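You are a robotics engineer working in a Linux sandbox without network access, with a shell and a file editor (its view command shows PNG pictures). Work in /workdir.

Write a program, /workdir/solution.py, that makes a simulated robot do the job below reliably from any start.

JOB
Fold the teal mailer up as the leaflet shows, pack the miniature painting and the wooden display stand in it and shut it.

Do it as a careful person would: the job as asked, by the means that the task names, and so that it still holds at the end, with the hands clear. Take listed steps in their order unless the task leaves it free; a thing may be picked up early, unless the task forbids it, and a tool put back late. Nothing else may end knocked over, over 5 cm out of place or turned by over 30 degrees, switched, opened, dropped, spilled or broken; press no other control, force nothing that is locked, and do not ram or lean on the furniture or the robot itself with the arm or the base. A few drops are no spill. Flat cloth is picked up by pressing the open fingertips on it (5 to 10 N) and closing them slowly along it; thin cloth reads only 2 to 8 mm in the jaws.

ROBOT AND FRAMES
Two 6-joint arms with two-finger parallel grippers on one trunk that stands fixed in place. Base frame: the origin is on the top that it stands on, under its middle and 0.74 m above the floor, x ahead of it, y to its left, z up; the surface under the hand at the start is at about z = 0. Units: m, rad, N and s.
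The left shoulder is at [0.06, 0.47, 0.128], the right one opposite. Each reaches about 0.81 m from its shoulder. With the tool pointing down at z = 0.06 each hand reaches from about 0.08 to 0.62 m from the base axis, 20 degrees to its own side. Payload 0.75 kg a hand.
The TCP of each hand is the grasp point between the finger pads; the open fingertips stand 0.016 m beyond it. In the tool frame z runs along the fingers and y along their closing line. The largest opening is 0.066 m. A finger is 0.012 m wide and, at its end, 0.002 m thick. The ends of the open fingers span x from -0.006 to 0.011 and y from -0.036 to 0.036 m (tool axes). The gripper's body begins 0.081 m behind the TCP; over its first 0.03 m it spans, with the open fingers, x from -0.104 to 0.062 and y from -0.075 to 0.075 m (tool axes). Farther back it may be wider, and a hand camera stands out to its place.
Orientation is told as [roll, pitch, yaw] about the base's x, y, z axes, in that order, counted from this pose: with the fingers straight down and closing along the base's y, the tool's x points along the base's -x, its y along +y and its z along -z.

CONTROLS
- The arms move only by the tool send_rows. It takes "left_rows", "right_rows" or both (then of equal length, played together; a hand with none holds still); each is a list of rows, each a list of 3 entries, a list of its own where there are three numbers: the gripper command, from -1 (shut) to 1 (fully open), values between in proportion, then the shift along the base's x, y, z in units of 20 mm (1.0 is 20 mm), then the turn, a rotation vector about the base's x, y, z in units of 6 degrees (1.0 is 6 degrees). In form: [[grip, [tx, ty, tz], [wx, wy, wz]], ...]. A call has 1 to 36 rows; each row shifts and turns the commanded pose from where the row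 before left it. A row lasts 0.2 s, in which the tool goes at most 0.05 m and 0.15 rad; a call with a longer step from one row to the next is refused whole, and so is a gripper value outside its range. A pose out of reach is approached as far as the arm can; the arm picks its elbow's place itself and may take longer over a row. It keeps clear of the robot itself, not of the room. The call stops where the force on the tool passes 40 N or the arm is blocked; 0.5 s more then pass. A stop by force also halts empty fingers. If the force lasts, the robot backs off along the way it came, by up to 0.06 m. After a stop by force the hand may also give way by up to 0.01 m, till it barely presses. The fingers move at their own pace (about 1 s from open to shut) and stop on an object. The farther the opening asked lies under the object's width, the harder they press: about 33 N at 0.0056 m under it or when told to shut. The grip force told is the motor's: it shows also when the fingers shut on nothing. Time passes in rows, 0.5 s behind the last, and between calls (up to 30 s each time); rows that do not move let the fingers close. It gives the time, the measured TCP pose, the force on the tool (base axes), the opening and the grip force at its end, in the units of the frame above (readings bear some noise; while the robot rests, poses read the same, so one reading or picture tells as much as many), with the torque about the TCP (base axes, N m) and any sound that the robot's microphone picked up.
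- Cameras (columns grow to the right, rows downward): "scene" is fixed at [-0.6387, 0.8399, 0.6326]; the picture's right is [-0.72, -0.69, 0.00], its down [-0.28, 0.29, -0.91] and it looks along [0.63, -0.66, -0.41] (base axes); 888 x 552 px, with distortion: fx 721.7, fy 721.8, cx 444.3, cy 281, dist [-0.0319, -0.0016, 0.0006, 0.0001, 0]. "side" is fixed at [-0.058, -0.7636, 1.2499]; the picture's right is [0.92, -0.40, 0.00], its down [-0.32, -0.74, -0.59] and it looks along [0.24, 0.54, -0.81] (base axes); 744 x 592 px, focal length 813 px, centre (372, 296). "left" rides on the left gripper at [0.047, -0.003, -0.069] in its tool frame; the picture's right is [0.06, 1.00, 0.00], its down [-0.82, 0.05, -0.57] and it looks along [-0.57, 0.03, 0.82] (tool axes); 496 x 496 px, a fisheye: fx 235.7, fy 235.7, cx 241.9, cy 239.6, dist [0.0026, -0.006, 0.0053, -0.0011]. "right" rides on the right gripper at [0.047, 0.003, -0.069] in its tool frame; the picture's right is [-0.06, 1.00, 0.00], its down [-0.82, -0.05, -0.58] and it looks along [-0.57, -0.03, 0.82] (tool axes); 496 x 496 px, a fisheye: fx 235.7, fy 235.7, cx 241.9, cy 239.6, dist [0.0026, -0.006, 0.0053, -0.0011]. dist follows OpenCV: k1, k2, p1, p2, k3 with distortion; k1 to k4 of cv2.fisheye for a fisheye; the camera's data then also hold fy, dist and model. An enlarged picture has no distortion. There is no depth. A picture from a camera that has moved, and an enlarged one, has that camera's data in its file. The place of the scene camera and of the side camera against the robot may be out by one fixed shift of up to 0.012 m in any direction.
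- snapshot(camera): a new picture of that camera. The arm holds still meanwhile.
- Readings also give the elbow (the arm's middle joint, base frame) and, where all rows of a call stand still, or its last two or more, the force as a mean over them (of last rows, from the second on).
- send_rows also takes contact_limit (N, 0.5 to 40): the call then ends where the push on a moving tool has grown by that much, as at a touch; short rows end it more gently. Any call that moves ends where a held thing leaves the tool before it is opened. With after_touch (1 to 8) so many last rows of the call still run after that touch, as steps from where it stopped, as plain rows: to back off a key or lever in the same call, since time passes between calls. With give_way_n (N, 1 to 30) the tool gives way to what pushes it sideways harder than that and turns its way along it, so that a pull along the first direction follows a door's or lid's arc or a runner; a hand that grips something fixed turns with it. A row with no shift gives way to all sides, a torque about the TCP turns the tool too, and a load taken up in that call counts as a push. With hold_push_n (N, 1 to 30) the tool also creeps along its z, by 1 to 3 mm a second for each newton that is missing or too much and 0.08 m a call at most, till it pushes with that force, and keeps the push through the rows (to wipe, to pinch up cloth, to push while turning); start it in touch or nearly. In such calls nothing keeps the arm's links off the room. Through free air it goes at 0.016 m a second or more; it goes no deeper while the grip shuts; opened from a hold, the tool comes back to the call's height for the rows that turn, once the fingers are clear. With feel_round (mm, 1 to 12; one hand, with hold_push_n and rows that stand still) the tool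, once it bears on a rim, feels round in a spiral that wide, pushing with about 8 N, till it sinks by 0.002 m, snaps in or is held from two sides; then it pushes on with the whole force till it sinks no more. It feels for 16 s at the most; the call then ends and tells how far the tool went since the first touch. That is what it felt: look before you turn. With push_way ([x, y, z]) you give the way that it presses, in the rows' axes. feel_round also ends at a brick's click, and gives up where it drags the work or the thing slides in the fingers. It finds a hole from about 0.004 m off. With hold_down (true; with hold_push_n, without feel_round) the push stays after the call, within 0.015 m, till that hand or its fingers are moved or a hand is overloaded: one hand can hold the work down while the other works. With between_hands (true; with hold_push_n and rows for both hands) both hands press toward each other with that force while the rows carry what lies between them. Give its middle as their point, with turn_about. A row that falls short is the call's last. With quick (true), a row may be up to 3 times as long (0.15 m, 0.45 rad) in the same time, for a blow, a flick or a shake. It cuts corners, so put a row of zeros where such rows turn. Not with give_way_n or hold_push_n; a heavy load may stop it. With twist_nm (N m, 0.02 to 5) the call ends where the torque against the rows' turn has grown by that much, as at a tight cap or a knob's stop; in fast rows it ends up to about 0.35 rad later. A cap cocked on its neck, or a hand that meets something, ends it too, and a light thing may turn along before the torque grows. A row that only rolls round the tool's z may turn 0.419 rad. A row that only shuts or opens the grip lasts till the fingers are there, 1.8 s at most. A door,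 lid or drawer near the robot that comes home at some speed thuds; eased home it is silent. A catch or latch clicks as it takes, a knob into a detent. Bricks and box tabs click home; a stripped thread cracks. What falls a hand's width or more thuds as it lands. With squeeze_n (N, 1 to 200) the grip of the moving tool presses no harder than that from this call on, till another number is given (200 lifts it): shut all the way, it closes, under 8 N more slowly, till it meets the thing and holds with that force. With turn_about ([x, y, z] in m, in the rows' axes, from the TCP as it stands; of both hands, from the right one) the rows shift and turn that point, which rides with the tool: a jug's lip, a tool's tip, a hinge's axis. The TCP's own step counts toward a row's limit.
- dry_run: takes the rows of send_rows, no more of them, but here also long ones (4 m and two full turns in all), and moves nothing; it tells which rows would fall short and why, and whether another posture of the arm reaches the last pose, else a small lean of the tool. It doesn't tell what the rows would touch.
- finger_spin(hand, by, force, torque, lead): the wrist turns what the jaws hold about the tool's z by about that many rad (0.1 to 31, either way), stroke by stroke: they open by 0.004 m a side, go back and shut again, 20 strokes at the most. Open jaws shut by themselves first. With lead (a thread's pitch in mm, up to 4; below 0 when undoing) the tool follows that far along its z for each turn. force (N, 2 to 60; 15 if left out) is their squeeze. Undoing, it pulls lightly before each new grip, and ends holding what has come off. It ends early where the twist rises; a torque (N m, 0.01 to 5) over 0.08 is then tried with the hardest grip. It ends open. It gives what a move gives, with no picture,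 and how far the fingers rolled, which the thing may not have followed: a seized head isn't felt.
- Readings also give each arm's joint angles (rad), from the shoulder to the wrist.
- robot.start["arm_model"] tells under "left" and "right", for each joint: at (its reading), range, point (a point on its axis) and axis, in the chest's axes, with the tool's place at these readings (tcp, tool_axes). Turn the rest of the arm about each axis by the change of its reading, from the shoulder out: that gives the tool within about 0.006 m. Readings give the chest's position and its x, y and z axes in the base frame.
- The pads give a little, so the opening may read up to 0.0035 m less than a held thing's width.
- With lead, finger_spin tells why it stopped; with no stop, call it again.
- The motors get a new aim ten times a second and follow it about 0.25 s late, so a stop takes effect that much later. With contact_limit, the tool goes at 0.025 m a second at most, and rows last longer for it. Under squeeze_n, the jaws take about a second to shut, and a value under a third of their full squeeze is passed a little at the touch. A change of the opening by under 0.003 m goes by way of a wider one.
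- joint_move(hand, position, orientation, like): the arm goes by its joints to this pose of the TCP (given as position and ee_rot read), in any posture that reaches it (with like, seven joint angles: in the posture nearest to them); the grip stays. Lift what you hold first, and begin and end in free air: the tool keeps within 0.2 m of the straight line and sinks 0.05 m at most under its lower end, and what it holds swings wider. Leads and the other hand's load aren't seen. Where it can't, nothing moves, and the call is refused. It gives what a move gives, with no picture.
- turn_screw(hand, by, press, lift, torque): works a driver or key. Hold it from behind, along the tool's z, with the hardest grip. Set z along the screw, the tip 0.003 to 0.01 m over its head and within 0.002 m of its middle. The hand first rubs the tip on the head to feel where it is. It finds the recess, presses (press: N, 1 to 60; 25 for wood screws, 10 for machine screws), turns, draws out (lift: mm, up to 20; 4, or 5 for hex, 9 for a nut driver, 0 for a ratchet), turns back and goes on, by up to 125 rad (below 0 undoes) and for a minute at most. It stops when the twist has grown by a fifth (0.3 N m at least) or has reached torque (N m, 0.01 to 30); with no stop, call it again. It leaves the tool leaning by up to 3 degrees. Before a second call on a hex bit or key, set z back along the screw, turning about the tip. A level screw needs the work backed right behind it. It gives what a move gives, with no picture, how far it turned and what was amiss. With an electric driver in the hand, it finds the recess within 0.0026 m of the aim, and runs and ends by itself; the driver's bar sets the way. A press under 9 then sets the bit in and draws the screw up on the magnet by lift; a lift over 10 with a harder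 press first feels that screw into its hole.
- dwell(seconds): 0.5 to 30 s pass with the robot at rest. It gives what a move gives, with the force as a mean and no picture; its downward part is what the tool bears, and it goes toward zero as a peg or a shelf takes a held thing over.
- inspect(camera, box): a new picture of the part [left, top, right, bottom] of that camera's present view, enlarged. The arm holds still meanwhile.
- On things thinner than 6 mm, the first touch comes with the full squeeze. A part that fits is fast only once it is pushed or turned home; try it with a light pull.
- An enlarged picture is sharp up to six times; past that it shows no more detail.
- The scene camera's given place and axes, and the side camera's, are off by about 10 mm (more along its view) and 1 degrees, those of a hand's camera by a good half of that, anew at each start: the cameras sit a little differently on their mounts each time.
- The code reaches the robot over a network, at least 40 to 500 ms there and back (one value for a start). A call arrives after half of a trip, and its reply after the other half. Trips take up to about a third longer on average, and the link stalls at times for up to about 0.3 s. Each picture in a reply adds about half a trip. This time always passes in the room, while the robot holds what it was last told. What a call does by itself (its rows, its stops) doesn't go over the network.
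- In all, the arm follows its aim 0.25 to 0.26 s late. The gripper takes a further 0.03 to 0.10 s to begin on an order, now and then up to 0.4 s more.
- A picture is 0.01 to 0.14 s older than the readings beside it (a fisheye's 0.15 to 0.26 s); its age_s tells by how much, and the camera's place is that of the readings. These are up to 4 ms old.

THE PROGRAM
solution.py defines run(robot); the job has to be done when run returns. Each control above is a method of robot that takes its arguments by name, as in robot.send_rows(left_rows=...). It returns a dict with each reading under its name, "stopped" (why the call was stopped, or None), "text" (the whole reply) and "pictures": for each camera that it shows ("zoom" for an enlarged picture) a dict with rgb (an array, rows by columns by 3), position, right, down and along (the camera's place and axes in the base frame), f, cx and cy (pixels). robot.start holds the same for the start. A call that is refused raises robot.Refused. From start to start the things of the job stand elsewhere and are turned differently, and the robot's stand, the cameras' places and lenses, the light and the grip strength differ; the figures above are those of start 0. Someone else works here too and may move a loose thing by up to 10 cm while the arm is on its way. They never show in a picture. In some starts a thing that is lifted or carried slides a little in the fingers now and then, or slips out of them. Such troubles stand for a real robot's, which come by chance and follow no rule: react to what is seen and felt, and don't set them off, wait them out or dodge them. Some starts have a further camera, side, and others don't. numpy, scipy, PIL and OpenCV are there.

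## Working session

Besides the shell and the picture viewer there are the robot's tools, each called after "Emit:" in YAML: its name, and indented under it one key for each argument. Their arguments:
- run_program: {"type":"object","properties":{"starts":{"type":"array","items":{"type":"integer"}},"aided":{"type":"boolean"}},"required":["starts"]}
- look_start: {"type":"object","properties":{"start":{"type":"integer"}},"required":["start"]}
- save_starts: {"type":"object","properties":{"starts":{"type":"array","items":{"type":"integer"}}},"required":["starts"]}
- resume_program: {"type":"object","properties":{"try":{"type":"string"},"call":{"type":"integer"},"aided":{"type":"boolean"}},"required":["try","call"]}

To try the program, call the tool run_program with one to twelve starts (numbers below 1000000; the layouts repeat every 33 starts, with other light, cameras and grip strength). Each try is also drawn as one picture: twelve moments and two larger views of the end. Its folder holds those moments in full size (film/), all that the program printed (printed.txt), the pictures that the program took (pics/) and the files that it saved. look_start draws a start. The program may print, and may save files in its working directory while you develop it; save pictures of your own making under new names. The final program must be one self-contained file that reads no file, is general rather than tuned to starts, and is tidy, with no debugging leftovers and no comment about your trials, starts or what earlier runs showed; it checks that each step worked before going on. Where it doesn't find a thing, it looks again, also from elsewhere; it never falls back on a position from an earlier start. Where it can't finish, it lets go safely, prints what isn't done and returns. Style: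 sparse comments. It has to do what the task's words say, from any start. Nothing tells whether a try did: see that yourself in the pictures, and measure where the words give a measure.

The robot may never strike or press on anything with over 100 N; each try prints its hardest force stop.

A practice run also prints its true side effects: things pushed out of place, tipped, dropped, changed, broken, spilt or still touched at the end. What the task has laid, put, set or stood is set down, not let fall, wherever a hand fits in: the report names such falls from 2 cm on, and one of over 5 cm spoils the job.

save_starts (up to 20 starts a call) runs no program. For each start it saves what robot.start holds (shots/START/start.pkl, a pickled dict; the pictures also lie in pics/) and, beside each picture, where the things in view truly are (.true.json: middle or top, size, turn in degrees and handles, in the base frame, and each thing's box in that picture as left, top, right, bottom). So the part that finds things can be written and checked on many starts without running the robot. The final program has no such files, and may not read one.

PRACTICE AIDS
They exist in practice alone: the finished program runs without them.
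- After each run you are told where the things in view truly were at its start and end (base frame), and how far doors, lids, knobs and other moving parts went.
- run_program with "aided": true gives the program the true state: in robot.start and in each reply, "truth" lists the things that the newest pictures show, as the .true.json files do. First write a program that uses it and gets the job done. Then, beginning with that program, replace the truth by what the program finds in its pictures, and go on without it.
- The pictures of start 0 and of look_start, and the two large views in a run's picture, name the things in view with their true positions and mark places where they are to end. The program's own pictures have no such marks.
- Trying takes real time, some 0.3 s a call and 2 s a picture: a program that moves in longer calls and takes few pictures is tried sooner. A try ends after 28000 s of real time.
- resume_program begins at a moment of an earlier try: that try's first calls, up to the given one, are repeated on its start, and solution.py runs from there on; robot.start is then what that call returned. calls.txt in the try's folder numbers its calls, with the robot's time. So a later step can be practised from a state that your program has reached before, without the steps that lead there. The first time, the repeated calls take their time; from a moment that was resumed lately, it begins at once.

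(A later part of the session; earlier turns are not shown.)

```bash
cd /workdir && ls && wc -l vis.py tips.py core.py job.py && cat final.py && cat mk.py && cat lg.sh
```

```text
calfit.pkl
clean_085.py
core.py
core_old1.py
core_old2.py
core_old3.py
d1.py
d10.py
d10a.txt
d10b.txt
d11.py
d12.py
d13.py
d14.py
d15.py
d16.py
d17.py
d18.py
d19.py
d2.py
d20.py
d21.py
d22.py
d23.py
d24.py
d25.py
d26.py
d27.py
d28.py
d29.py
d3.py
d30.py
d4.py
d5.py
d6.py
d7.py
d8.py
d9.py
dev.py
dev_old.py
dry.py
e1.py
e10.py
e2.py
e3.py
e4.py
e5.py
e6.py
e7.py
e8.py
e9.py
final.py
geo.py
id1.py
id2.py
job.py
job_old1.py
job_old2.py
job_old3.py
job_old4.py
job_old5.py
job_old6.py
job_old7.py
kin.py
last.sh
lay.py
lg.sh
lib0.py
lib1.py
low.pkl
mk.py
mk.sh
mont.py
pics
poses.pkl
r2.py
r4.py
rec.py
rect.py
rect2.py
runs
shots
sil.py
sim.py
solution.py
start0
summ.py
t1.py
t10.py
t11.py
t12.py
t13.py
t14.py
t15.py
t16.py
t17.py
t18.py
t19.py
t2.py
t20.py
t21.py
t22.py
t23.py
t24.py
t25.py
t26.py
t27.py
t28.py
t29.py
t3.py
t30.py
t31.py
t32.py
t4.py
t4b.py
t5.py
t6.py
t7.py
t8.py
t9.py
tips.py
trk.pkl
v1.py
v2.py
v3.py
v4.py
v5.py
v6.py
v7.py
vis.py
vis_old1.py
vis_old2.py
vis_old3.py
x1.py
  373 vis.py
   24 tips.py
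  284 core.py
  737 job.py
 1418 total
import re
HEAD = '''"""Folds a roll-end mailer up, packs a painting and its stand in it and shuts it.

The hand cameras fit a model of the card to what they see before and after every step. Lengths are in mm and angles in
degrees, but for joint angles and rotation vectors. Sides are 1 (left) and -1 (right).
"""
import copy
import re
from collections import namedtuple
from contextlib import suppress
from functools import cached_property

import cv2
import numpy as np
from scipy.ndimage import map_coordinates
from scipy.optimize import least_squares
from scipy.spatial.transform import Rotation

'''
parts = [re.sub(r'(?m)^(from \S+ import .*|import \S+)\n', '', open(f).read()).strip() for f in ('vis.py', 'tips.py', 'core.py', 'job.py')]
src = HEAD + '\n\n\n'.join(parts) + '\n'
compile(src, 's', 'exec')
open('solution.py', 'w').write(src)
import sys,re,base64,os
# mk.py [blob.pkl] [from=step] [until=step] [loud=a,b] [extra=file]
opt=dict(a.split('=') for a in sys.argv if '=' in a); args=[a for a in sys.argv if '=' not in a]
src=''.join(re.sub(r'(?m)^from (vis|tips|core|job) import \*\n','',open(f).read())+'\n' for f in ['vis.py','tips.py','core.py','job.py','dev.py']+opt.get('extra','').split())
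blob=base64.b64encode(open(args[1],'rb').read()).decode() if len(args)>1 else ''
open('solution.py','w').write(src+f'BLOB={blob!r}\nFROM={[opt["from"]] if "from" in opt else []}\nLOUD={opt.get("loud","").split(",")}\nUNTIL={opt.get("until","")!r}\n')
compile(src,'s','exec')
# lg.sh run : the lines that tell of trouble
for d in runs/$1_*; do echo "== $d"; python3 - $d <<'P'
import sys,re
last=None; L=open(sys.argv[1]+'/log.txt').read().split('\n'); prev=''; n=0
steps=[l.split('@')[0] for l in L if l.startswith('>')]
for l in L:
    l=l.rstrip()
    if l.startswith('>'):
        k=l.split('@')[0]; rep=steps.count(k)>1 and k not in('> drag ','> clear the workplace ') and (k!='> seat ' or steps.count(k)>2)
        if rep or 'ERR' in l or 'press' in k or 'slide' in k or re.search(r' m0\.[0-6]',l): print(l[:170])
    elif re.match(r'\d+ ',l):
        if 'stopped' in l and 'held thing' not in l or 'reach' in l: print(l[:200])
    elif l.startswith('  survey') or l.startswith('  spot') or l.startswith('  packed') or not l: pass
    else: print(l[:170] if not l.startswith('DONE') else re.sub(r' (l|r)(fe|be|o)=90','',l))
P
done
```

```bash
cd /workdir && cat core.py
```

```text
from vis import *
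from tips import *
import re
from scipy.optimize import least_squares

HANDS = {1: 'left', -1: 'right'}
JOINTS = [0, 1, 3, 4, 5, 6]
TIP = np.array([4, 0, 15.5])
TIP_CORNERS = np.array([(9, -1, 15.1), (-1.1, -1, 15.2), (9, 1, 15.1), (-1.1, 1, 15.2)])
STICTION = np.array([2.7, 3.7, 6.3, 1.8, 3, 1.5]) * 1e-3
STIFFNESS = np.array([80, 280, 250, 80, 180, 40])
Goal = namedtuple('Goal', 'p R grip push', defaults=(None, (0, 0, 0)))


class Stuck(Exception):
    pass


def axes(z, x):
    z = unit(z)
    x = unit(np.array(x, float) - z * (z @ x))
    return np.array([x, np.cross(z, x), z]).T


def tool(lean, toward, roll, side=1):
    """Points lean degrees off straight down, toward an azimuth; roll 0 has the camera underneath; side mirrors."""
    return rz(side * toward) @ rv([0, -np.radians(lean), 0]) @ rz(side * roll) @ np.diag([-1., 1, -1])


def finger(R, way, width=66):
    """The tip of the finger that lies that way, in the tool's frame."""
    return np.array([0, np.sign(R[:, 1] @ way) * width / 2, 0])


class Arm:
    """Kinematics of the fingertips' middle; offset turns joint readings into true angles."""

    def __init__(self, start, side):
        self.side, self.name = side, HANDS[side]
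        model = start['arm_model'][self.name]
        C, c = np.array(start['chest axes']).T, np.array(start['chest position'])
        self.zero, self.range = np.array(model['at'])[JOINTS], np.array(model['range'])[JOINTS]
        self.limits = self.range.T + [[0.07], [-0.07]]
        self.limits[0, [2, 4]] = 0.33, 0.14  # clear of the straight elbow and the straight wrist
        self.points = 1000 * (np.array(model['point'])[JOINTS] @ C.T + c)
        self.axes = np.array([unit(C @ a) for a in np.array(model['axis'])[JOINTS]])
        self.skews = [np.cross(np.eye(3), a) for a in self.axes]
        self.tool = Rotation.from_matrix(C @ np.array(model['tool_axes']).T).as_matrix()
        self.tip = 1000 * (C @ model['tcp'] + c) + self.tool @ TIP
        self.offset, self.heading, self.grip = np.zeros(6), np.zeros(6), 1.
        self.read(start)
        self.halt()
        self.sent = self.fk(self.lead(self.q))
        p, R = self.told
        view = View(start['pictures'][self.name])
        self.mount = self.given_mount = ((view.p - p) @ R, R.T @ view.R)

    def read(self, reply):
        R = Rotation.from_euler('xyz', reply[self.name + '_ee_rot']).as_matrix() @ np.diag([-1., 1, -1])
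        self.told = (1000 * np.array(reply[self.name + '_position']) + R @ TIP, R)
        self.q = self.ik(*self.told, np.array(reply[self.name + '_joint angles'])[JOINTS], False)
        self.width = 1000 * reply[self.name + '_gripper_width']
        self.force, self.moment = np.array(reply[self.name + '_force']), np.array(reply[self.name + '_moment'])

    def halt(self):
        self.sent, self.aim = self.told, self.q.copy()
        self.drift, self.push, self.extra = np.zeros(6), np.zeros(3), np.zeros(3)

    def links(self, q):
        R, t, P, A = np.eye(3), np.zeros(3), np.zeros((6, 3)), np.zeros((6, 3))
        for j, (K, d) in enumerate(zip(self.skews, q - self.zero)):
            P[j], A[j] = R @ self.points[j] + t, R @ self.axes[j]
            R = R @ (np.eye(3) + np.sin(d) * K + (1 - np.cos(d)) * K @ K)
            t = P[j] - R @ self.points[j]
        return R @ self.tip + t, R @ self.tool, P, A

    def fk(self, q):
        return self.links(q)[:2]

    def ik(self, p, R, q, bounded=True, most=9):
        """Where a joint comes to its end or has turned by most, the tip keeps its place and the tool's direction gives."""
        q = np.array(q, float)
        low, high = self.limits + self.offset if bounded else (-9, 9)
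        low, high = np.clip(low, q - most, q + most), np.clip(high, q - most, q + most)
        for _ in range(40):
            q = np.clip(q, low, high)
            a, Q, P, A = self.links(q)
            e, J = np.r_[p - a, 20 * lg(R @ Q.T)], np.c_[np.cross(A, a - P), 20 * A].T
            for _ in range(2):
                d = np.linalg.solve(J.T @ J + 0.01 * np.eye(6), J.T @ e)
                J[:, (q <= low) & (d < 0) | (q >= high) & (d > 0)] = 0
            if np.abs(d).max() < 2e-5:
                break
            q += d * min(1, 0.4 / np.abs(d).max())
        return np.clip(q, low, high)

    def posture(self, p, R):
        d = p - self.points[0]
        q = self.ik(p, R, [self.axes[0, 2] * np.arctan2(d[1], d[0]), 0.2, 1.2, 0, 1.4, 0], False)
        if q[4] < 0:
            q[3:] = q[3] + np.pi, -q[4], q[5] + np.pi
        return self.ik(p, R, (q + np.pi) % (2 * np.pi) - np.pi)

    def reaches(self, p, R, q):
        a, A = self.fk(q)
        return np.linalg.norm(a - p) < 3 and np.linalg.norm(lg(A @ R.T)) < 0.3

    @property
    def pose(self):
        return self.fk(self.q + self.offset)

    @property
    def goal(self):
        return self.fk(self.aim + self.offset)

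    def camera(self, q=None):
        p, R = self.fk((self.q if q is None else q) + self.offset)
        return p + R @ self.mount[0], R @ self.mount[1]

    def plan(self, way, step, swing):
        """Joint angles, grip and push, row by row: along straight lines, or with swing by the joints."""
        q, grip, push, out = self.aim + self.offset, self.grip, self.push, []
        for goal in way:
            p1, R1, grip1, push1 = Goal(*goal)
            p0, R0 = self.fk(q)
            w, grip1 = lg(R1 @ R0.T), grip if grip1 is None else grip1
            n = max(np.linalg.norm(p1 - p0) / step, np.linalg.norm(w) / 0.12, np.linalg.norm(push1 - push) / 6, 1e-3)
            if swing:
                q0, q1 = q, self.posture(p1, R1)
                n = max(n, np.abs(q1 - q0).max() / 0.25)
                path = [self.fk(q0 + (q1 - q0) * s) for s in np.linspace(0, 1, 13)]
                for (a, A), (b, B) in zip(path, path[1:]):
                    n = max(n, 12 * np.linalg.norm(b - a) / 42, 12 * np.linalg.norm(lg(B @ A.T)) / 0.13)
            for s in np.linspace(0, 1, int(np.ceil(n)) + 1)[1:]:
                for _ in range(20):
                    last, q = q, q0 + (q1 - q0) * s if swing else self.ik(p0 + (p1 - p0) * s, rv(w * s) @ R0, q, most=0.26)
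                    out.append((q - self.offset, grip + (grip1 - grip) * s, push + (push1 - push) * s))
                    if np.abs(q - last).max() < 0.255:
                        break
            grip, push = out[-1][1:]
            if not self.reaches(p1, R1, q):
                raise Stuck(f'the {self.name} hand does not reach {p1.round()}')
        return out

    def lead(self, q):
        """The angles to ask for so that the soft joints come to rest at q despite weight, friction and the push."""
        tip, _, P, A = self.links(q)
        load = np.zeros(6)
        for j, masses in ((1, [(1, P[2]), (0.6, P[4]), (0.5, tip)]), (2, [(0.6, P[4]), (0.5, tip)])):
            load[j] = sum(m * np.cross(UP, c - P[j]) @ A[j] for m, c in masses) / 1000
        give = np.cross(A, tip - P) @ self.push / 1000 / STIFFNESS
        return q - 0.023 * load + give + self.heading * (STICTION + [0, 0.0134 * abs(load[1]), 0, 0, 0, 0])

    def learn(self, most):
        (p, R), (a, A) = self.told, self.fk(self.aim)
        if np.linalg.norm(p - a) < most:
            self.drift += np.r_[p - a, 0.5 * lg(R @ A.T)]

    def row(self, q, grip, push):
        self.heading = np.clip(self.heading + (q - self.aim) / 0.002, -1, 1)
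        self.aim, self.grip, self.push = q, grip, push
        (p0, R0), (p1, R1) = self.sent, self.fk(self.lead(q))
        p1, R1 = p1 + self.extra - self.drift[:3], rv(-self.drift[3:]) @ R1
        d, w = p1 - R1 @ TIP - p0 + R0 @ TIP, lg(R1 @ R0.T)
        k = min(1, 49 / (np.linalg.norm(d) + 1e-9), 0.148 / (np.linalg.norm(w) + 1e-9))
        R1 = rv(k * w) @ R0
        self.sent = (p0 + k * d + (R1 - R0) @ TIP, R1)
        return [float(np.clip(grip, -1, 1)), (k * d / 20).tolist(), (np.degrees(k * w) / 6).tolist()]


class Bench:
    def __init__(self, robot):
        self.robot = robot
        self.arms = {side: Arm(robot.start, side) for side in HANDS}
        self.centre, self.yaw, self.angles = np.zeros(3), 0., {}
        self.clicks, self.carrying = 0, None

    @property
    def mailer(self):
        return Mailer(self.centre, self.yaw, self.angles)

    def take(self, reply):
        self.clicks += reply['text'].count('click')
        for arm in self.arms.values():
            if arm.name + '_position' in reply:
                arm.read(reply)
        return reply

    def move(self, ways, step=35, swing=False, free=False, keep=False, **limits):
        """ways: side -> poses. free: the hands end in the air, so what they lack there is sag."""
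        plans = {s: self.arms[s].plan(way if isinstance(way, list) else [way], step, swing) for s, way in ways.items()}
        n = max(map(len, plans.values()), default=0)
        for s in () if keep else ways:
            self.arms[s].extra = np.zeros(3)
        i = 0
        while i < n:
            rows = {HANDS[s] + '_rows': [self.arms[s].row(*plan[min(k, len(plan) - 1)]) for k in range(i, min(i + 36, n))]
                    for s, plan in plans.items()}
            reply = self.take(self.robot.send_rows(**rows, **limits))
            brushed = not self.carrying and re.search(r'in row (\d+).*held thing left', reply['stopped'] or '')
            i += int(brushed[1]) if brushed else 36
            for s, arm in self.arms.items() if reply['stopped'] else ():  # a stop also ends the other hand's push
                arm.sent = arm.told
                plans.setdefault(s, [(arm.aim, arm.grip, arm.push)])
            if reply['stopped'] or 'out of reach' in reply['text']:
                for s in ways:
                    self.arms[s].halt()
                if not brushed:
                    return False
                i = min(i, n - 1)
        for s in ways if free else ():
            self.arms[s].learn(np.inf if swing else 8)
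        return True

    def settle(self, goals, tries=3, within=1.2):
        """Adds to the commands what the loaded hands still lack; the next move begins without it again."""
        for _ in range(tries):
            lack = {s: self.arms[s].goal[0] - self.arms[s].pose[0] for s in goals}
            if max(map(np.linalg.norm, lack.values())) < within:
                break
            for s, d in lack.items():
                self.arms[s].extra += d * min(1, 8 / np.linalg.norm(d))
            if not self.move(goals, keep=True):
                return False
        return True

    def at(self, p, R, shift=(0, 0, 0), grip=None, push=(0, 0, 0)):
        """The hand's pose that puts the point shift of the tool at p, with R, both in the mailer's frame."""
        M = rz(self.yaw)
        return Goal(self.centre + M @ (np.array(p, float) - R @ shift), M @ R, grip, M @ push)

    def local(self, p, R):
        M = rz(self.yaw)
        return (p - self.centre) @ M, M.T @ R

    def wait(self, seconds):
        self.take(self.robot.dwell(seconds=seconds))

    def snap(self, *sides):
        self.wait(0.5)
        views = [View(self.take(self.robot.snapshot(camera=HANDS[s]))['pictures'][HANDS[s]]) for s in sides]
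        for s, view in zip(sides, views):
            view.p, view.R = self.arms[s].camera()
        return views

    def calibrate(self):
        """Finds the joints' offsets, the hand cameras' mounts and the blank's place from views of the blank."""
        shots, corners, x = [], {}, np.zeros(27)
        centre, yaw = self.centre.copy(), self.yaw
        scale = np.r_[30, 30, 10, np.tile(np.r_[np.radians([1, 1, 1, 3, 3, 3]), 6, 3, 6, np.radians([0.7] * 3)], 2)]

        def misfit(x):
            y = x * scale
            self.centre, self.yaw = centre + [*y[:2], 0], yaw + y[2]
            for arm, z in zip(self.arms.values(), y[3:].reshape(2, 12)):
                arm.offset = z[:6]
                arm.mount = (arm.given_mount[0] + z[6:9], rv(z[9:]) @ arm.given_mount[1])
            out = [x]
            for arm, q, _, (seen, Seen), weight in shots:
                p, R = self.local(*arm.camera(q))
                out.append(weight @ np.r_[seen - p, np.degrees(lg(Seen @ R.T))])
            for arm, (view, px) in corners.items():
                tips = TIP_CORNERS * [1, 33, 1] - TIP
                out.append((view.project((tips - arm.mount[0]) @ arm.mount[1]) - px).ravel() / 0.6)
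            return np.concatenate(out)
        flat = Mailer(0 * UP, 0, {})
        for k, (u, v, z, lean, turn) in enumerate([(110, 150, 130, (0, -0.2), 20), (40, 170, 50, (0.1, -0.7), 70),
                                                   (130, 130, 70, (0.3, -0.3), -40), (40, 130, 40, (-0.2, 0), 0),
                                                   (80, 130, 60, (0.3, -0.4), 110)]):
            self.move({s: self.at((u, s * v, z), axes((lean[0], s * lean[1], -1), (-cs(turn), -s * sn(turn), 0)))
                       for s in HANDS}, swing=True, free=True)
            for arm, view in zip(self.arms.values(), self.snap(*HANDS)):
                blank = search([view], self.mailer, 50, 12, 10)[0] if k < 2 else self.mailer
                view.p, view.R = (view.p - blank.centre) @ rz(blank.yaw), rz(-blank.yaw) @ view.R
                cov = fit([view], flat, RIGID, (10, 4), (20, 16, 10, 6, 4, 3))[1][-6:, -6:]
                if match([view], flat) > 0.6:
                    cov += np.diag(np.repeat([0.4, 0.12], 3) ** 2)
                    shots.append((arm, arm.q, view, (view.p, view.R), np.linalg.cholesky(np.linalg.inv(cov)).T))
                views = [shot[2] for shot in shots if shot[0] is arm]
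                if len(views) > 3:
                    corners[arm] = (view, tip_corners(views))
            x = least_squares(misfit, x, loss='soft_l1', f_scale=2).x
            misfit(x)
        return len(corners) == 2
```

```bash
cd /workdir && sed -n 1,380p job.py
```

```text
from core import *

U, V = np.eye(3)[:2]
TILT = rv([0, -0.22, 0])  # leans a hand away from the standing lid
KEPT = 0.57  # the share of a bend that a crease keeps
WORKPLACE, WORK_YAW = np.array([240., 14, 0]), -4
ROCK_SHIFT, ROCK_YAW = np.array([-27., 11, 0]), 4  # the blank is rocked where its lid cannot come down on the leaflet
EARS = {s: (('frontear', s), ('backear', s)) for s in HANDS}
SURVEYS = [{1: (370, 360, -90), -1: (190, -330, 90)}, {1: (330, 400, 60), -1: (270, -390, -130)},
           {1: (150, 230, 0), -1: (130, -200, 0)}]


def above(goal, far):
    return goal._replace(p=goal.p + far * UP)


def grasp_at(place, half):
    return Goal(np.array([*place[:2], 4]), rz(place[2] + half) @ tool(12, 0, 180), 1)


def outline(item, place, margin=0):
    grid = np.linspace(-1, 1, 7)
    X = np.array([(a, b) for a in grid for b in grid]) * (np.array([item.length, item.width]) / 2 + margin)
    return X @ rz(place[2])[:2, :2].T + place[:2]


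def back_off(goal, far, grip=None):
    return Goal(goal.p - far * goal.R[:, 2], goal.R, goal.grip if grip is None else grip)


class Job(Bench):
    def __init__(self, robot):
        super().__init__(robot)
        self.workplace, self.sights, self.views, self.barred, self.retries = WORKPLACE, {}, [], [], 0
        self.places, self.blocks, self.packed, self.cleared = {}, np.zeros((0, 2)), {}, False

    def go(self, ways, **how):
        if not self.move(ways, **how):
            raise Stuck('a hand was stopped on its way')

    def park(self, *sides, x=165.):
        self.go({s: Goal(np.array([x, s * 255, 290]), tool(43, -68, 0, s), 1) for s in sides}, swing=True, free=True)

    def shifted(self, goal, *by):
        return goal._replace(p=goal.p + rz(self.yaw) @ by)

    def approach(self, goals, far=70, near=8, via=(0, 0, 0)):
        self.go({s: self.shifted(back_off(g, far), *via) for s, g in goals.items()}, swing=True, free=True)
        self.go({s: back_off(g, near) for s, g in goals.items()}, step=20, free=True)

    def leave(self, *sides, far=70, via=(0, 0, 0)):
        here = {s: Goal(*self.arms[s].goal) for s in sides}
        self.go({s: [g, self.shifted(back_off(g, far), *via)] for s, g in here.items()}, step=20)

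    def press(self, goals, force):
        """Feels at what height the fingers bear and pushes down from there, well short of the robot's force stop."""
        self.go({s: [g, g._replace(push=-min(force, 12) * UP)] for s, g in goals.items()}, step=4)
        goals = {s: g._replace(p=g.p + UP * (self.arms[s].pose[0] - g.p)[2], push=-force * UP) for s, g in goals.items()}
        self.go(goals)
        over = {s: self.arms[s].force[2] - 27 for s in goals if self.arms[s].force[2] > 30}
        if over:
            self.go({s: goals[s]._replace(push=(f - force) * UP) for s, f in over.items()})

    def hold(self, places, force=22, **way):
        """Presses the base down with shut fingers; places: side -> (u, v, R)."""
        goals = {s: self.at((u, v, 3 + 5.5 * abs(R[2, 0]) + 2.5 * abs(R[2, 1])), R, grip=-1) for s, (u, v, R) in places.items()}
        self.approach(goals, **way)
        self.press(goals, force)

    def on(self, name, angles, u, v, R, force=0, width=0, off=0):
        """The goal that has a fingertip push on the outer face of a panel."""
        Q, t = fold({**self.angles, **angles})[name][:2]
        n = Q[:, 2]
        off += 5.5 * abs(n @ R[:, 0]) + (0 if width else 2.5 * abs(n @ R[:, 1]))
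        return self.at(Q @ (u, v, -off) + t, R, finger(R, -n, width), width / 33 - 1, force * n)

    def pry_wing(self):
        """Lifts the flat left wing between one fingertip at its cut edge and the other on the lid behind its crease."""
        arm, width, pivot = self.arms[1], 58, np.array([205, 91, 3.5])

        def goal(tilt, push=0, out=0, grip=None):
            R = axes(V * sn(tilt) - UP * cs(tilt), -U)
            p = pivot + out * V + UP * max(0, -width * sn(tilt) - 3)
            return self.at(p, R, finger(R, -V, width), grip, -push * UP)
        p, R = goal(45)[:2]
        if not arm.reaches(p, R, arm.posture(p, R)):
            return self.drag((self.centre + (140, 50, 0)) / 2, self.yaw + 8)
        self.approach({1: goal(-5.5, 0, 7, width / 33 - 1)}, 50, 5)
        idle = arm.moment
        self.go({1: [goal(-5.5, 0, 7), goal(-5.5, 6, 7)]}, step=3)
        pivot[2] += (arm.pose[0] - arm.goal[0])[2]
        self.go({1: [goal(-5.5, 0, 7), goal(-5.5, 1)]}, step=3)
        self.go({1: goal(-5, 20)})
        for tilt in np.arange(-4.4, 1, 0.6):
            self.go({1: goal(tilt, 21)})
            if (arm.moment - idle) @ rz(self.yaw) @ U < -0.35:
                break
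        self.go({1: goal(tilt, 21, grip=45 / 33 - 1)}, squeeze_n=13)
        width = arm.width + 3
        self.go({1: [goal(a, 21) for a in np.linspace(tilt + 3, 43, 8)]}, step=3)
        self.wait(2)
        free = goal(43, grip=1)
        self.go({1: [free] * 3}, squeeze_n=200)
        self.go({1: Goal(free.p + 50 * UP, goal(20).R)}, step=12)
        self.angles['wing', 1] = 22

    def swing_lid(self, held, seconds):
        """Takes the left wing between the fingers and swings the lid and the back wall up by it."""
        wing, start = ('wing', 1), self.angles.get('back', 0)
        bent = max(self.angles[wing], 21)

        def goal(back, flap, r, force=0, wider=0):
            R = rv([0, np.radians(6 - 0.47 * back), 0]) @ tool(46 + back / 6.5, -112 - back / 8 - min(0, self.yaw - WORK_YAW), 90)
            return self.on(wing, {'back': back, wing: flap}, 205, 97 + r, R, force, 24 + back / 8 + wider)
        self.approach({1: goal(start, bent - 12, 62, 0, 10)}, 50, 0)
        self.go({1: [goal(start, bent - 6, 42, 0, 10), goal(start, max(30, bent + 3), 28, 1, 5)]
                 + [goal(a, max(36, bent + 6), 25, 2 + a / 60) for a in np.linspace(start + 5, held + 2, 8)]}, step=8)
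        self.wait(seconds)
        self.angles['back'] = end = KEPT * held - 5
        self.angles[wing] = bent = max(27, bent)
        self.go({1: [goal(a, bent - 6, 30) for a in np.linspace(held, end, 4)] + [goal(end, bent - 16, 70)]}, step=12)
        self.leave(1)

    def lift_lid(self):
        u = np.clip(140 - self.centre[0], -25, 5)
        self.hold({-1: (u, 0, tool(8, 90, 0))}, 17)
        self.swing_lid(74 - u / 2, 4)
        self.leave(-1)

    def route(self, centre, yaw, stages):
        """The blank's middles and turns on its way to a place; it has turned before it arrives."""
        return [(self.centre + k * (centre - self.centre), self.yaw + min(1, 1.5 * k) * (yaw - self.yaw))
                for k in np.linspace(0, 1, stages + 1)[1:]]

    def drag(self, centre, yaw):
        """Slides the flat blank under the fingertips of both hands."""
        places = {s: (0, s * 88, tool(10, -90, 90, s)) for s in HANDS}
        self.hold(places, 6)
        heights = {s: self.arms[s].goal[0][2] for s in HANDS}
        far = max(np.linalg.norm(centre - self.centre), 2.5 * abs(yaw - self.yaw))
        for self.centre, self.yaw in self.route(centre, yaw, int(far / 15) + 1):
            for s in HANDS:
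                heights[s] += np.clip((self.arms[s].force[2] - 10) / 8, -0.5, 3)
            goals = {s: self.at((u, v, heights[s]), R, push=-6 * UP) for s, (u, v, R) in places.items()}
            self.go(goals, step=6)
        self.go({s: g._replace(p=g.p + (g.p - self.arms[s].pose[0]) * [1, 1, 0]) for s, g in goals.items()}, step=6)
        self.leave(1, -1)

    def slide_box(self):
        """Takes the box by its front wall and brings it back to the workplace."""
        front = self.angles['front']
        self.approach({1: self.front_grip(1, front, 0)}, 60, 0)
        self.go({1: self.front_grip(1, front, -1)})
        self.centre, self.yaw = self.workplace, WORK_YAW
        self.go({1: self.front_grip(1, front, -1)}, step=6)
        self.let_go(1)

    def fold_back_wall(self, held=132):
        way = dict(far=12, via=(0, -25, 45))
        self.hold({-1: (-54, -60 - 0.6 * self.centre[1], tool(47, 23 + 4 * self.retries - self.yaw, -96))}, 25, **way)
        self.swing_lid(held, 8)
        self.leave(-1, **way)

    def raise_front_wall(self, held=54):
        """The right hand rocks the blank up by its back wall, so that the left one can take the front wall by its edge.
        The left one bends it up and brings the blank to the workplace by it."""
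        def wall(rock, a, grip=-1):
            (p, R), Q = self.local(*self.along('front', {'front': a}, -104, 66, (cs(slant), -sn(slant), 0), V, 0)[:2]), rv(V * np.radians(rock))
            return self.at(66.5 * U + Q @ (p - 66.5 * U), Q @ R, grip=grip)

        def back(a):
            return self.at((66.5 + 46 * cs(a), -45, 4.5 + 46 * sn(a)), tool(10, 90, 0), grip=-1)
        rock, start, slant = 24, self.angles.get('front', 0) + 6, 36 + 1.2 * max(0, self.yaw - WORK_YAW)
        self.approach({-1: back(self.angles['back'])})
        self.go({-1: back(max(0, self.angles['back'] - rock - 3))}, step=5)
        self.approach({1: wall(rock, start, 1)}, 60, 0)
        self.go({1: wall(rock, start)})
        self.leave(-1)
        self.go({1: [wall(rock * (1 - k), start + (held - start) * k ** 0.7) for k in np.linspace(0, 1, 7)]}, step=8)
        self.centre, self.yaw = self.workplace, WORK_YAW
        self.go({1: wall(0, held)}, step=5)
        self.go({1: [wall(0, 42), wall(0, 42, 0.3), wall(0, 42, 0.3)]})
        self.leave(1, far=50)
        self.angles['front'] = 25

    def fold_front_wall(self, held=146):
        self.hold({-1: (24, -30, tool(17, 80, 105))})

        def goal(a, force, r=54):
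            k = np.clip((a - 90) / 60, 0, 1)
            return self.on('front', {'front': a}, -66.5 - r, 68, tool(50 - 20 * k, -45 - 15 * k, 8 - 12 * k), force)
        start = self.angles['front']
        self.approach({1: goal(start - 10, 0, 85)}, 50, 0)
        self.go({1: [goal(start - 9, 0, 58)] + [goal(a, min(9, 2 + (a - start) / 8)) for a in np.linspace(start, 133, 10)]}, step=7)
        self.go({1: [goal(a, 9 + (a - 133) * 0.7) for a in np.linspace(133, held, 4)]}, step=4)
        self.settle({1: goal(held, 20)})
        self.wait(8)
        self.angles.update({'front': KEPT * held + 4, ('frontear', 1): -28, ('frontear', -1): -28})
        self.go({1: [goal(a, max(0, (a - KEPT * held) / 5)) for a in np.linspace(held, KEPT * held - 10, 5)]}, step=10)
        self.leave(1, -1)

    def fold_ears(self, s, held=134):
        self.hold_front(-s, 82)
        skew = s * (self.yaw - WORK_YAW)  # keeps the wrist bent and the hand clear of the leaflet
        for name, end, first, last in ((('backear', s), 1, (53, -103 - min(0, skew), 5), (54, -78, 20)),
                                       (('frontear', s), -1, (36, -95 - skew, 5), (40, -100 - skew, 5))):
            def goal(a, force, off=0):
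                R = tool(*(first + np.subtract(last, first) * max(a, 0) / 140), s)
                return self.on(name, {name: a}, end * 102, s * 155, R, force, off=off)
            start = self.angles.get(name, 0)
            if start > 76:
                continue
            self.approach({s: goal(start, 0, 15 - 3 * end)}, near=0, via=(min(0, 15 * end), 0, 0))
            self.go({s: [goal(a, min(2.5, (a - start) / 15)) for a in np.linspace(start, held, 10)]}, step=9)
            self.settle({s: goal(held, 2.5)})
            self.wait(6)
            self.angles[name] = KEPT * held
            self.go({s: [goal(a, 0) for a in np.linspace(held, KEPT * held - 15, 4)]}, step=12)
            self.leave(s, far=80)
        self.angles['back'] -= 3
        self.let_go(-s)

    def let_go(self, s, grip=0.1, far=75):
        p, R = self.arms[s].goal
        self.go({s: [Goal(p, R, grip)] * 3 + [back_off(Goal(p, R), far)]}, step=20)

    def across(self, name, angles, u, v, R, grip, push=0):
        """The goal that has the fingertips on both faces of a panel, with the tool as near to R as that allows."""
        Q, t = fold({**self.angles, **angles})[name][:2]
        n = Q[:, 2]
        R = axes(R[:, 2] - n * (n @ R[:, 2]), R[:, 0] - n * (n @ R[:, 0]))
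        return self.at(Q @ (u, v, HALF) + t, R, grip=grip, push=-push * UP)

    def raise_side(self, s):
        """The far hand tilts the blank by its front wall, so that the near one gets a finger under the side flap."""
        def wall(a, grip, push=0):
            return self.across('front', {'front': a}, -112, -35 * s, tool(14, 90, 0, s), grip, push)

        def flap(a, r, z=0):
            R = tool(46, -90 + a / 9, 90, s)
            return self.at((-25, s * (108.3 + r * cs(a)), r * sn(a) + z), R, finger(R, s * V, 40), 40 / 33 - 1)
        if min(self.angles[ear] for ear in EARS[s]) < 70:  # an ear that stands out jams the wall
            return self.fold_ears(s)
        front = self.angles['front']
        self.go({-s: back_off(wall(front, 0), 50), s: flap(0, 148, 50)}, swing=True, free=True)
        self.go({-s: wall(front, 0), s: flap(0, 148, 5)}, step=20, free=True)
        self.go({-s: wall(front, -1)})
        self.go({-s: self.shifted(wall(front, -1), 0, 0, 28)}, step=10)
        self.go({s: flap(0, 119, 5)}, step=10)
        self.go({-s: [wall(front, -1), wall(88, -1, 18)]}, step=8)
        self.go({s: [flap(a, 116) for a in np.linspace(15, 88, 6)]}, step=9)
        self.wait(4)
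        self.go({s: [flap(70, 116), flap(45, 116), flap(33, 116), flap(28, 160)]}, step=14)
        self.let_go(-s)
        self.angles.update({'front': 86, ('outer', s): 44})

    def straddle(self, s, outer, top, inner, r, lean, force=0, gap=0, off=0):
        """One fingertip on the inner wall's outer face, r from its crease, and the other outside the outer wall."""
        Q, t = fold({('outer', s): outer, ('top', s): top, ('inner', s): inner})['inner', s][:2]
        p, R = Q @ (0, s * (178 + r), -off - 1) + t, TILT @ tool(lean, -90, -90, s)
        width = np.clip((110 + gap + 58 * cs(outer) - s * p[1]) / cs(lean), 0, 62)
        return self.at(p, R, finger(R, -s * V, width + 4 * (top + inner < 85)), width / 33 - 1, force * Q[:, 2])

    def front_grip(self, side, front, grip):
        return self.across('front', {'front': front}, -112, 62 * side, tool(36, -90, 0, side), grip)

    def hold_front(self, side, front=88):
        """Takes the front wall between the fingers, upright, and presses the box down by it."""
        self.approach({side: self.front_grip(side, self.angles['front'], 0)}, 60, 0)
        self.go({side: self.front_grip(side, self.angles['front'], -1)})
        self.press({side: self.front_grip(side, front, -1)}, 20)
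        self.angles['front'] = front

    def hold_lid(self, side):
        """Takes the lid by its side and presses the box down by it; gives the goal that stands the back wall upright."""
        def lid(a, grip=-1):
            bend = max(self.angles.get('lid', 0), (a - back) / 4)
            return self.along('lid', {'back': a, 'lid': bend}, 165, 82 * side, (-cs(72), -side * sn(72), 0), -U, grip)
        back = self.angles['back']
        self.approach({side: lid(back, 0.2)}, 85, 0)
        self.go({side: lid(back)})
        self.go({side: lid(max(back, 76))}, step=6)
        self.press({side: lid(max(back, 76))}, 12)
        return self.shifted(lid(89), 0, 0, (self.arms[side].goal[0] - lid(max(back, 76)).p)[2])._replace(push=-16 * UP)

    def roll_side(self, s):
        """Rolls the top and the inner wall over the ears."""
        def roll(*way):
            self.go({s: [self.straddle(s, *w) for w in way]}, step=6)

        def push(a):
            R = TILT @ tool(21, -90, -90, s)
            return self.at((0, s * (111 + 63 * cs(a)), 63 * sn(a) - 4 - (a - outer) / 6), R, finger(R, s * V, 52), 52 / 33 - 1)
        outer, top, inner = (self.angles.get((name, s), 0) for name in ('outer', 'top', 'inner'))
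        curled = top + inner > 78
        upright = self.hold_front(-s) if self.angles.get(('outer', -s), 0) > 80 else self.hold_lid(-s)
        if curled:
            self.approach({s: push(outer - 6)}, 50, 0)
            self.go({s: [push(a) for a in np.linspace(outer, 90, 5)]}, step=6)
        else:
            self.approach({s: self.straddle(s, outer - 4, top, inner, 58, 16, 0, 60, 22)}, 10, 0, (0, 20 * s, 0))
            roll((outer, top, inner, 56, 16, 1, 60, 4), (60, top + 3, inner + 3, 52, 16, 2, 60, 2), (78, top + 5, inner + 5, 46, 16, 2, 60),
                 (89, top + 10, 9, 40, 16, 3, 60))
        if upright:
            self.go({-s: upright}, step=5)
        if not curled:
            roll((90, max(36, top + 15), 13, 37, 20, 4, 20))
            roll((90, max(52, top + 20), 12, 31, 26, 3, 20), (90, max(68, top + 25), 12, 35, 22, 3, 3))
        roll((90, 85, 12, 35, 13, 3))
        roll((90, 104, 12, 34, 8, 3))
        self.wait(4)
        roll((90, 102, 30, 38, 3, 3), (90, 100, 45, 46, 0, 2))
        roll((90, 99, 58, 54, 0, 2))
        self.lock_side(s)
        self.angles.update({'back': 88, ('outer', s): 90, ('top', s): 81, ('inner', s): 98, ('frontear', s): 90, ('backear', s): 90})
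        self.let_go(-s, far=120 if upright else 85)

    def pinch(self, s, width, z=14, down=0):
        return self.at((0, s * (110 - max(width, 10) / 2), z), TILT @ tool(0, -90, -90, s), grip=width / 33 - 1, push=-down * UP)

    def lock_side(self, s):
        """Pinches the inner wall's foot over the slots and eases off, so that its tabs drop in."""
        self.go({s: [self.pinch(s, w) for w in (26, 22, 18, 14, 10, 5, 0, 0, 0)]})
        self.go({s: [self.pinch(s, 6.5)] * 3 + [self.pinch(s, 6.5, 13, 20)] * 3})
        self.go({s: [self.pinch(s, *w) for w in ((7.5, 13, 10), (9.6, 13), (9.6, 13), (13,), (13,))]})
        self.let_go(s, -0.1, 80)

    def press_ridge(self, s, v, R, force):
        """Presses shut fingers on the top of a side wall."""
        goal = self.at((0, s * v, 66 + 2.5 * abs(R[2, 1])), R, grip=-1)
        self.approach({s: above(goal, 8)}, 50, 0)
        self.press({s: goal}, force)
        if self.arms[s].pose[0][2] < 60:
            raise Stuck('the fingers missed the side wall')

    def seat_tabs(self, s, clicks):
        """Presses the side wall down, and pinches it again where fewer clicks than these have been heard."""
        self.press_ridge(s, 102.5, TILT @ tool(0, -90, -90, s), 14)
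        self.wait(1)
        self.leave(s, far=25)
        if self.clicks < clicks:
            self.go({s: [self.pinch(s, 26, 85)._replace(grip=0.4), self.pinch(s, 46, 60), self.pinch(s, 40)]}, step=12)
            self.lock_side(s)

    def along(self, name, angles, u, v, way, camera, grip):
        """The goal that takes a panel with the tool in its plane; way and camera are given on the flat blank."""
        Q, t = fold({**self.angles, **angles})[name][:2]
        return self.at(Q @ (u, v, HALF) + t, Q @ axes(way, camera), grip=grip)

    def bend_wings(self, held=94, lean=50):
        """Both hands turn a wing each, so that their twists on the lid cancel."""
        def goals(share, grip, end=held):
            return {s: self.along(('wing', s), {('wing', s): start[s] + (end - start[s]) * share}, 208, s * 120,
                                  (-cs(lean), -s * sn(lean), 0), -U, grip) for s in HANDS}

        def turn(shares):
            self.go({s: [goals(k, -1)[s] for k in shares] for s in HANDS}, step=8)
        start = {s: self.angles.get(('wing', s), 0) for s in HANDS}
        self.approach(goals(0, 0.3), 75, 0)
        self.go(goals(0, -1))
        turn(np.linspace(0, 1, 9))
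        self.wait(3)
        turn(np.linspace(1, 0.55, 4))
        self.go({s: [Goal(*self.arms[s].goal, 0.3)] * 3 for s in HANDS})
        self.leave(1, -1)
        self.angles.update({('wing', s): KEPT * held for s in HANDS})

    def pinch_wing(self, s, lean=68):
        """One finger sweeps the wing round while the other passes behind the lid; then the jaws crease it."""
        Q, t = fold(self.angles)['lid'][:2]

        def goals(*way):
            return [self.at(Q @ (208, s * v, width / 2 - 3) + t, Q @ axes((-cs(lean), -s * sn(lean), 0), -U), grip=width / 33 - 1)
                    for v, width in way]
        self.hold_front(-s)
        self.approach({s: goals((140, 37))[0]}, 40, 0)
        self.go({s: goals((120, 37), (98, 43), (78, 37), (68, 28), (66, 18))}, step=7)
        self.go({s: goals(*[(66, 9)] * 6, *[(66, w) for w in (20, 32, 44, 56, 66, 66, 66)])})
        self.go({s: goals((165, 66))}, step=15)
        self.angles['wing', s] = 89
```

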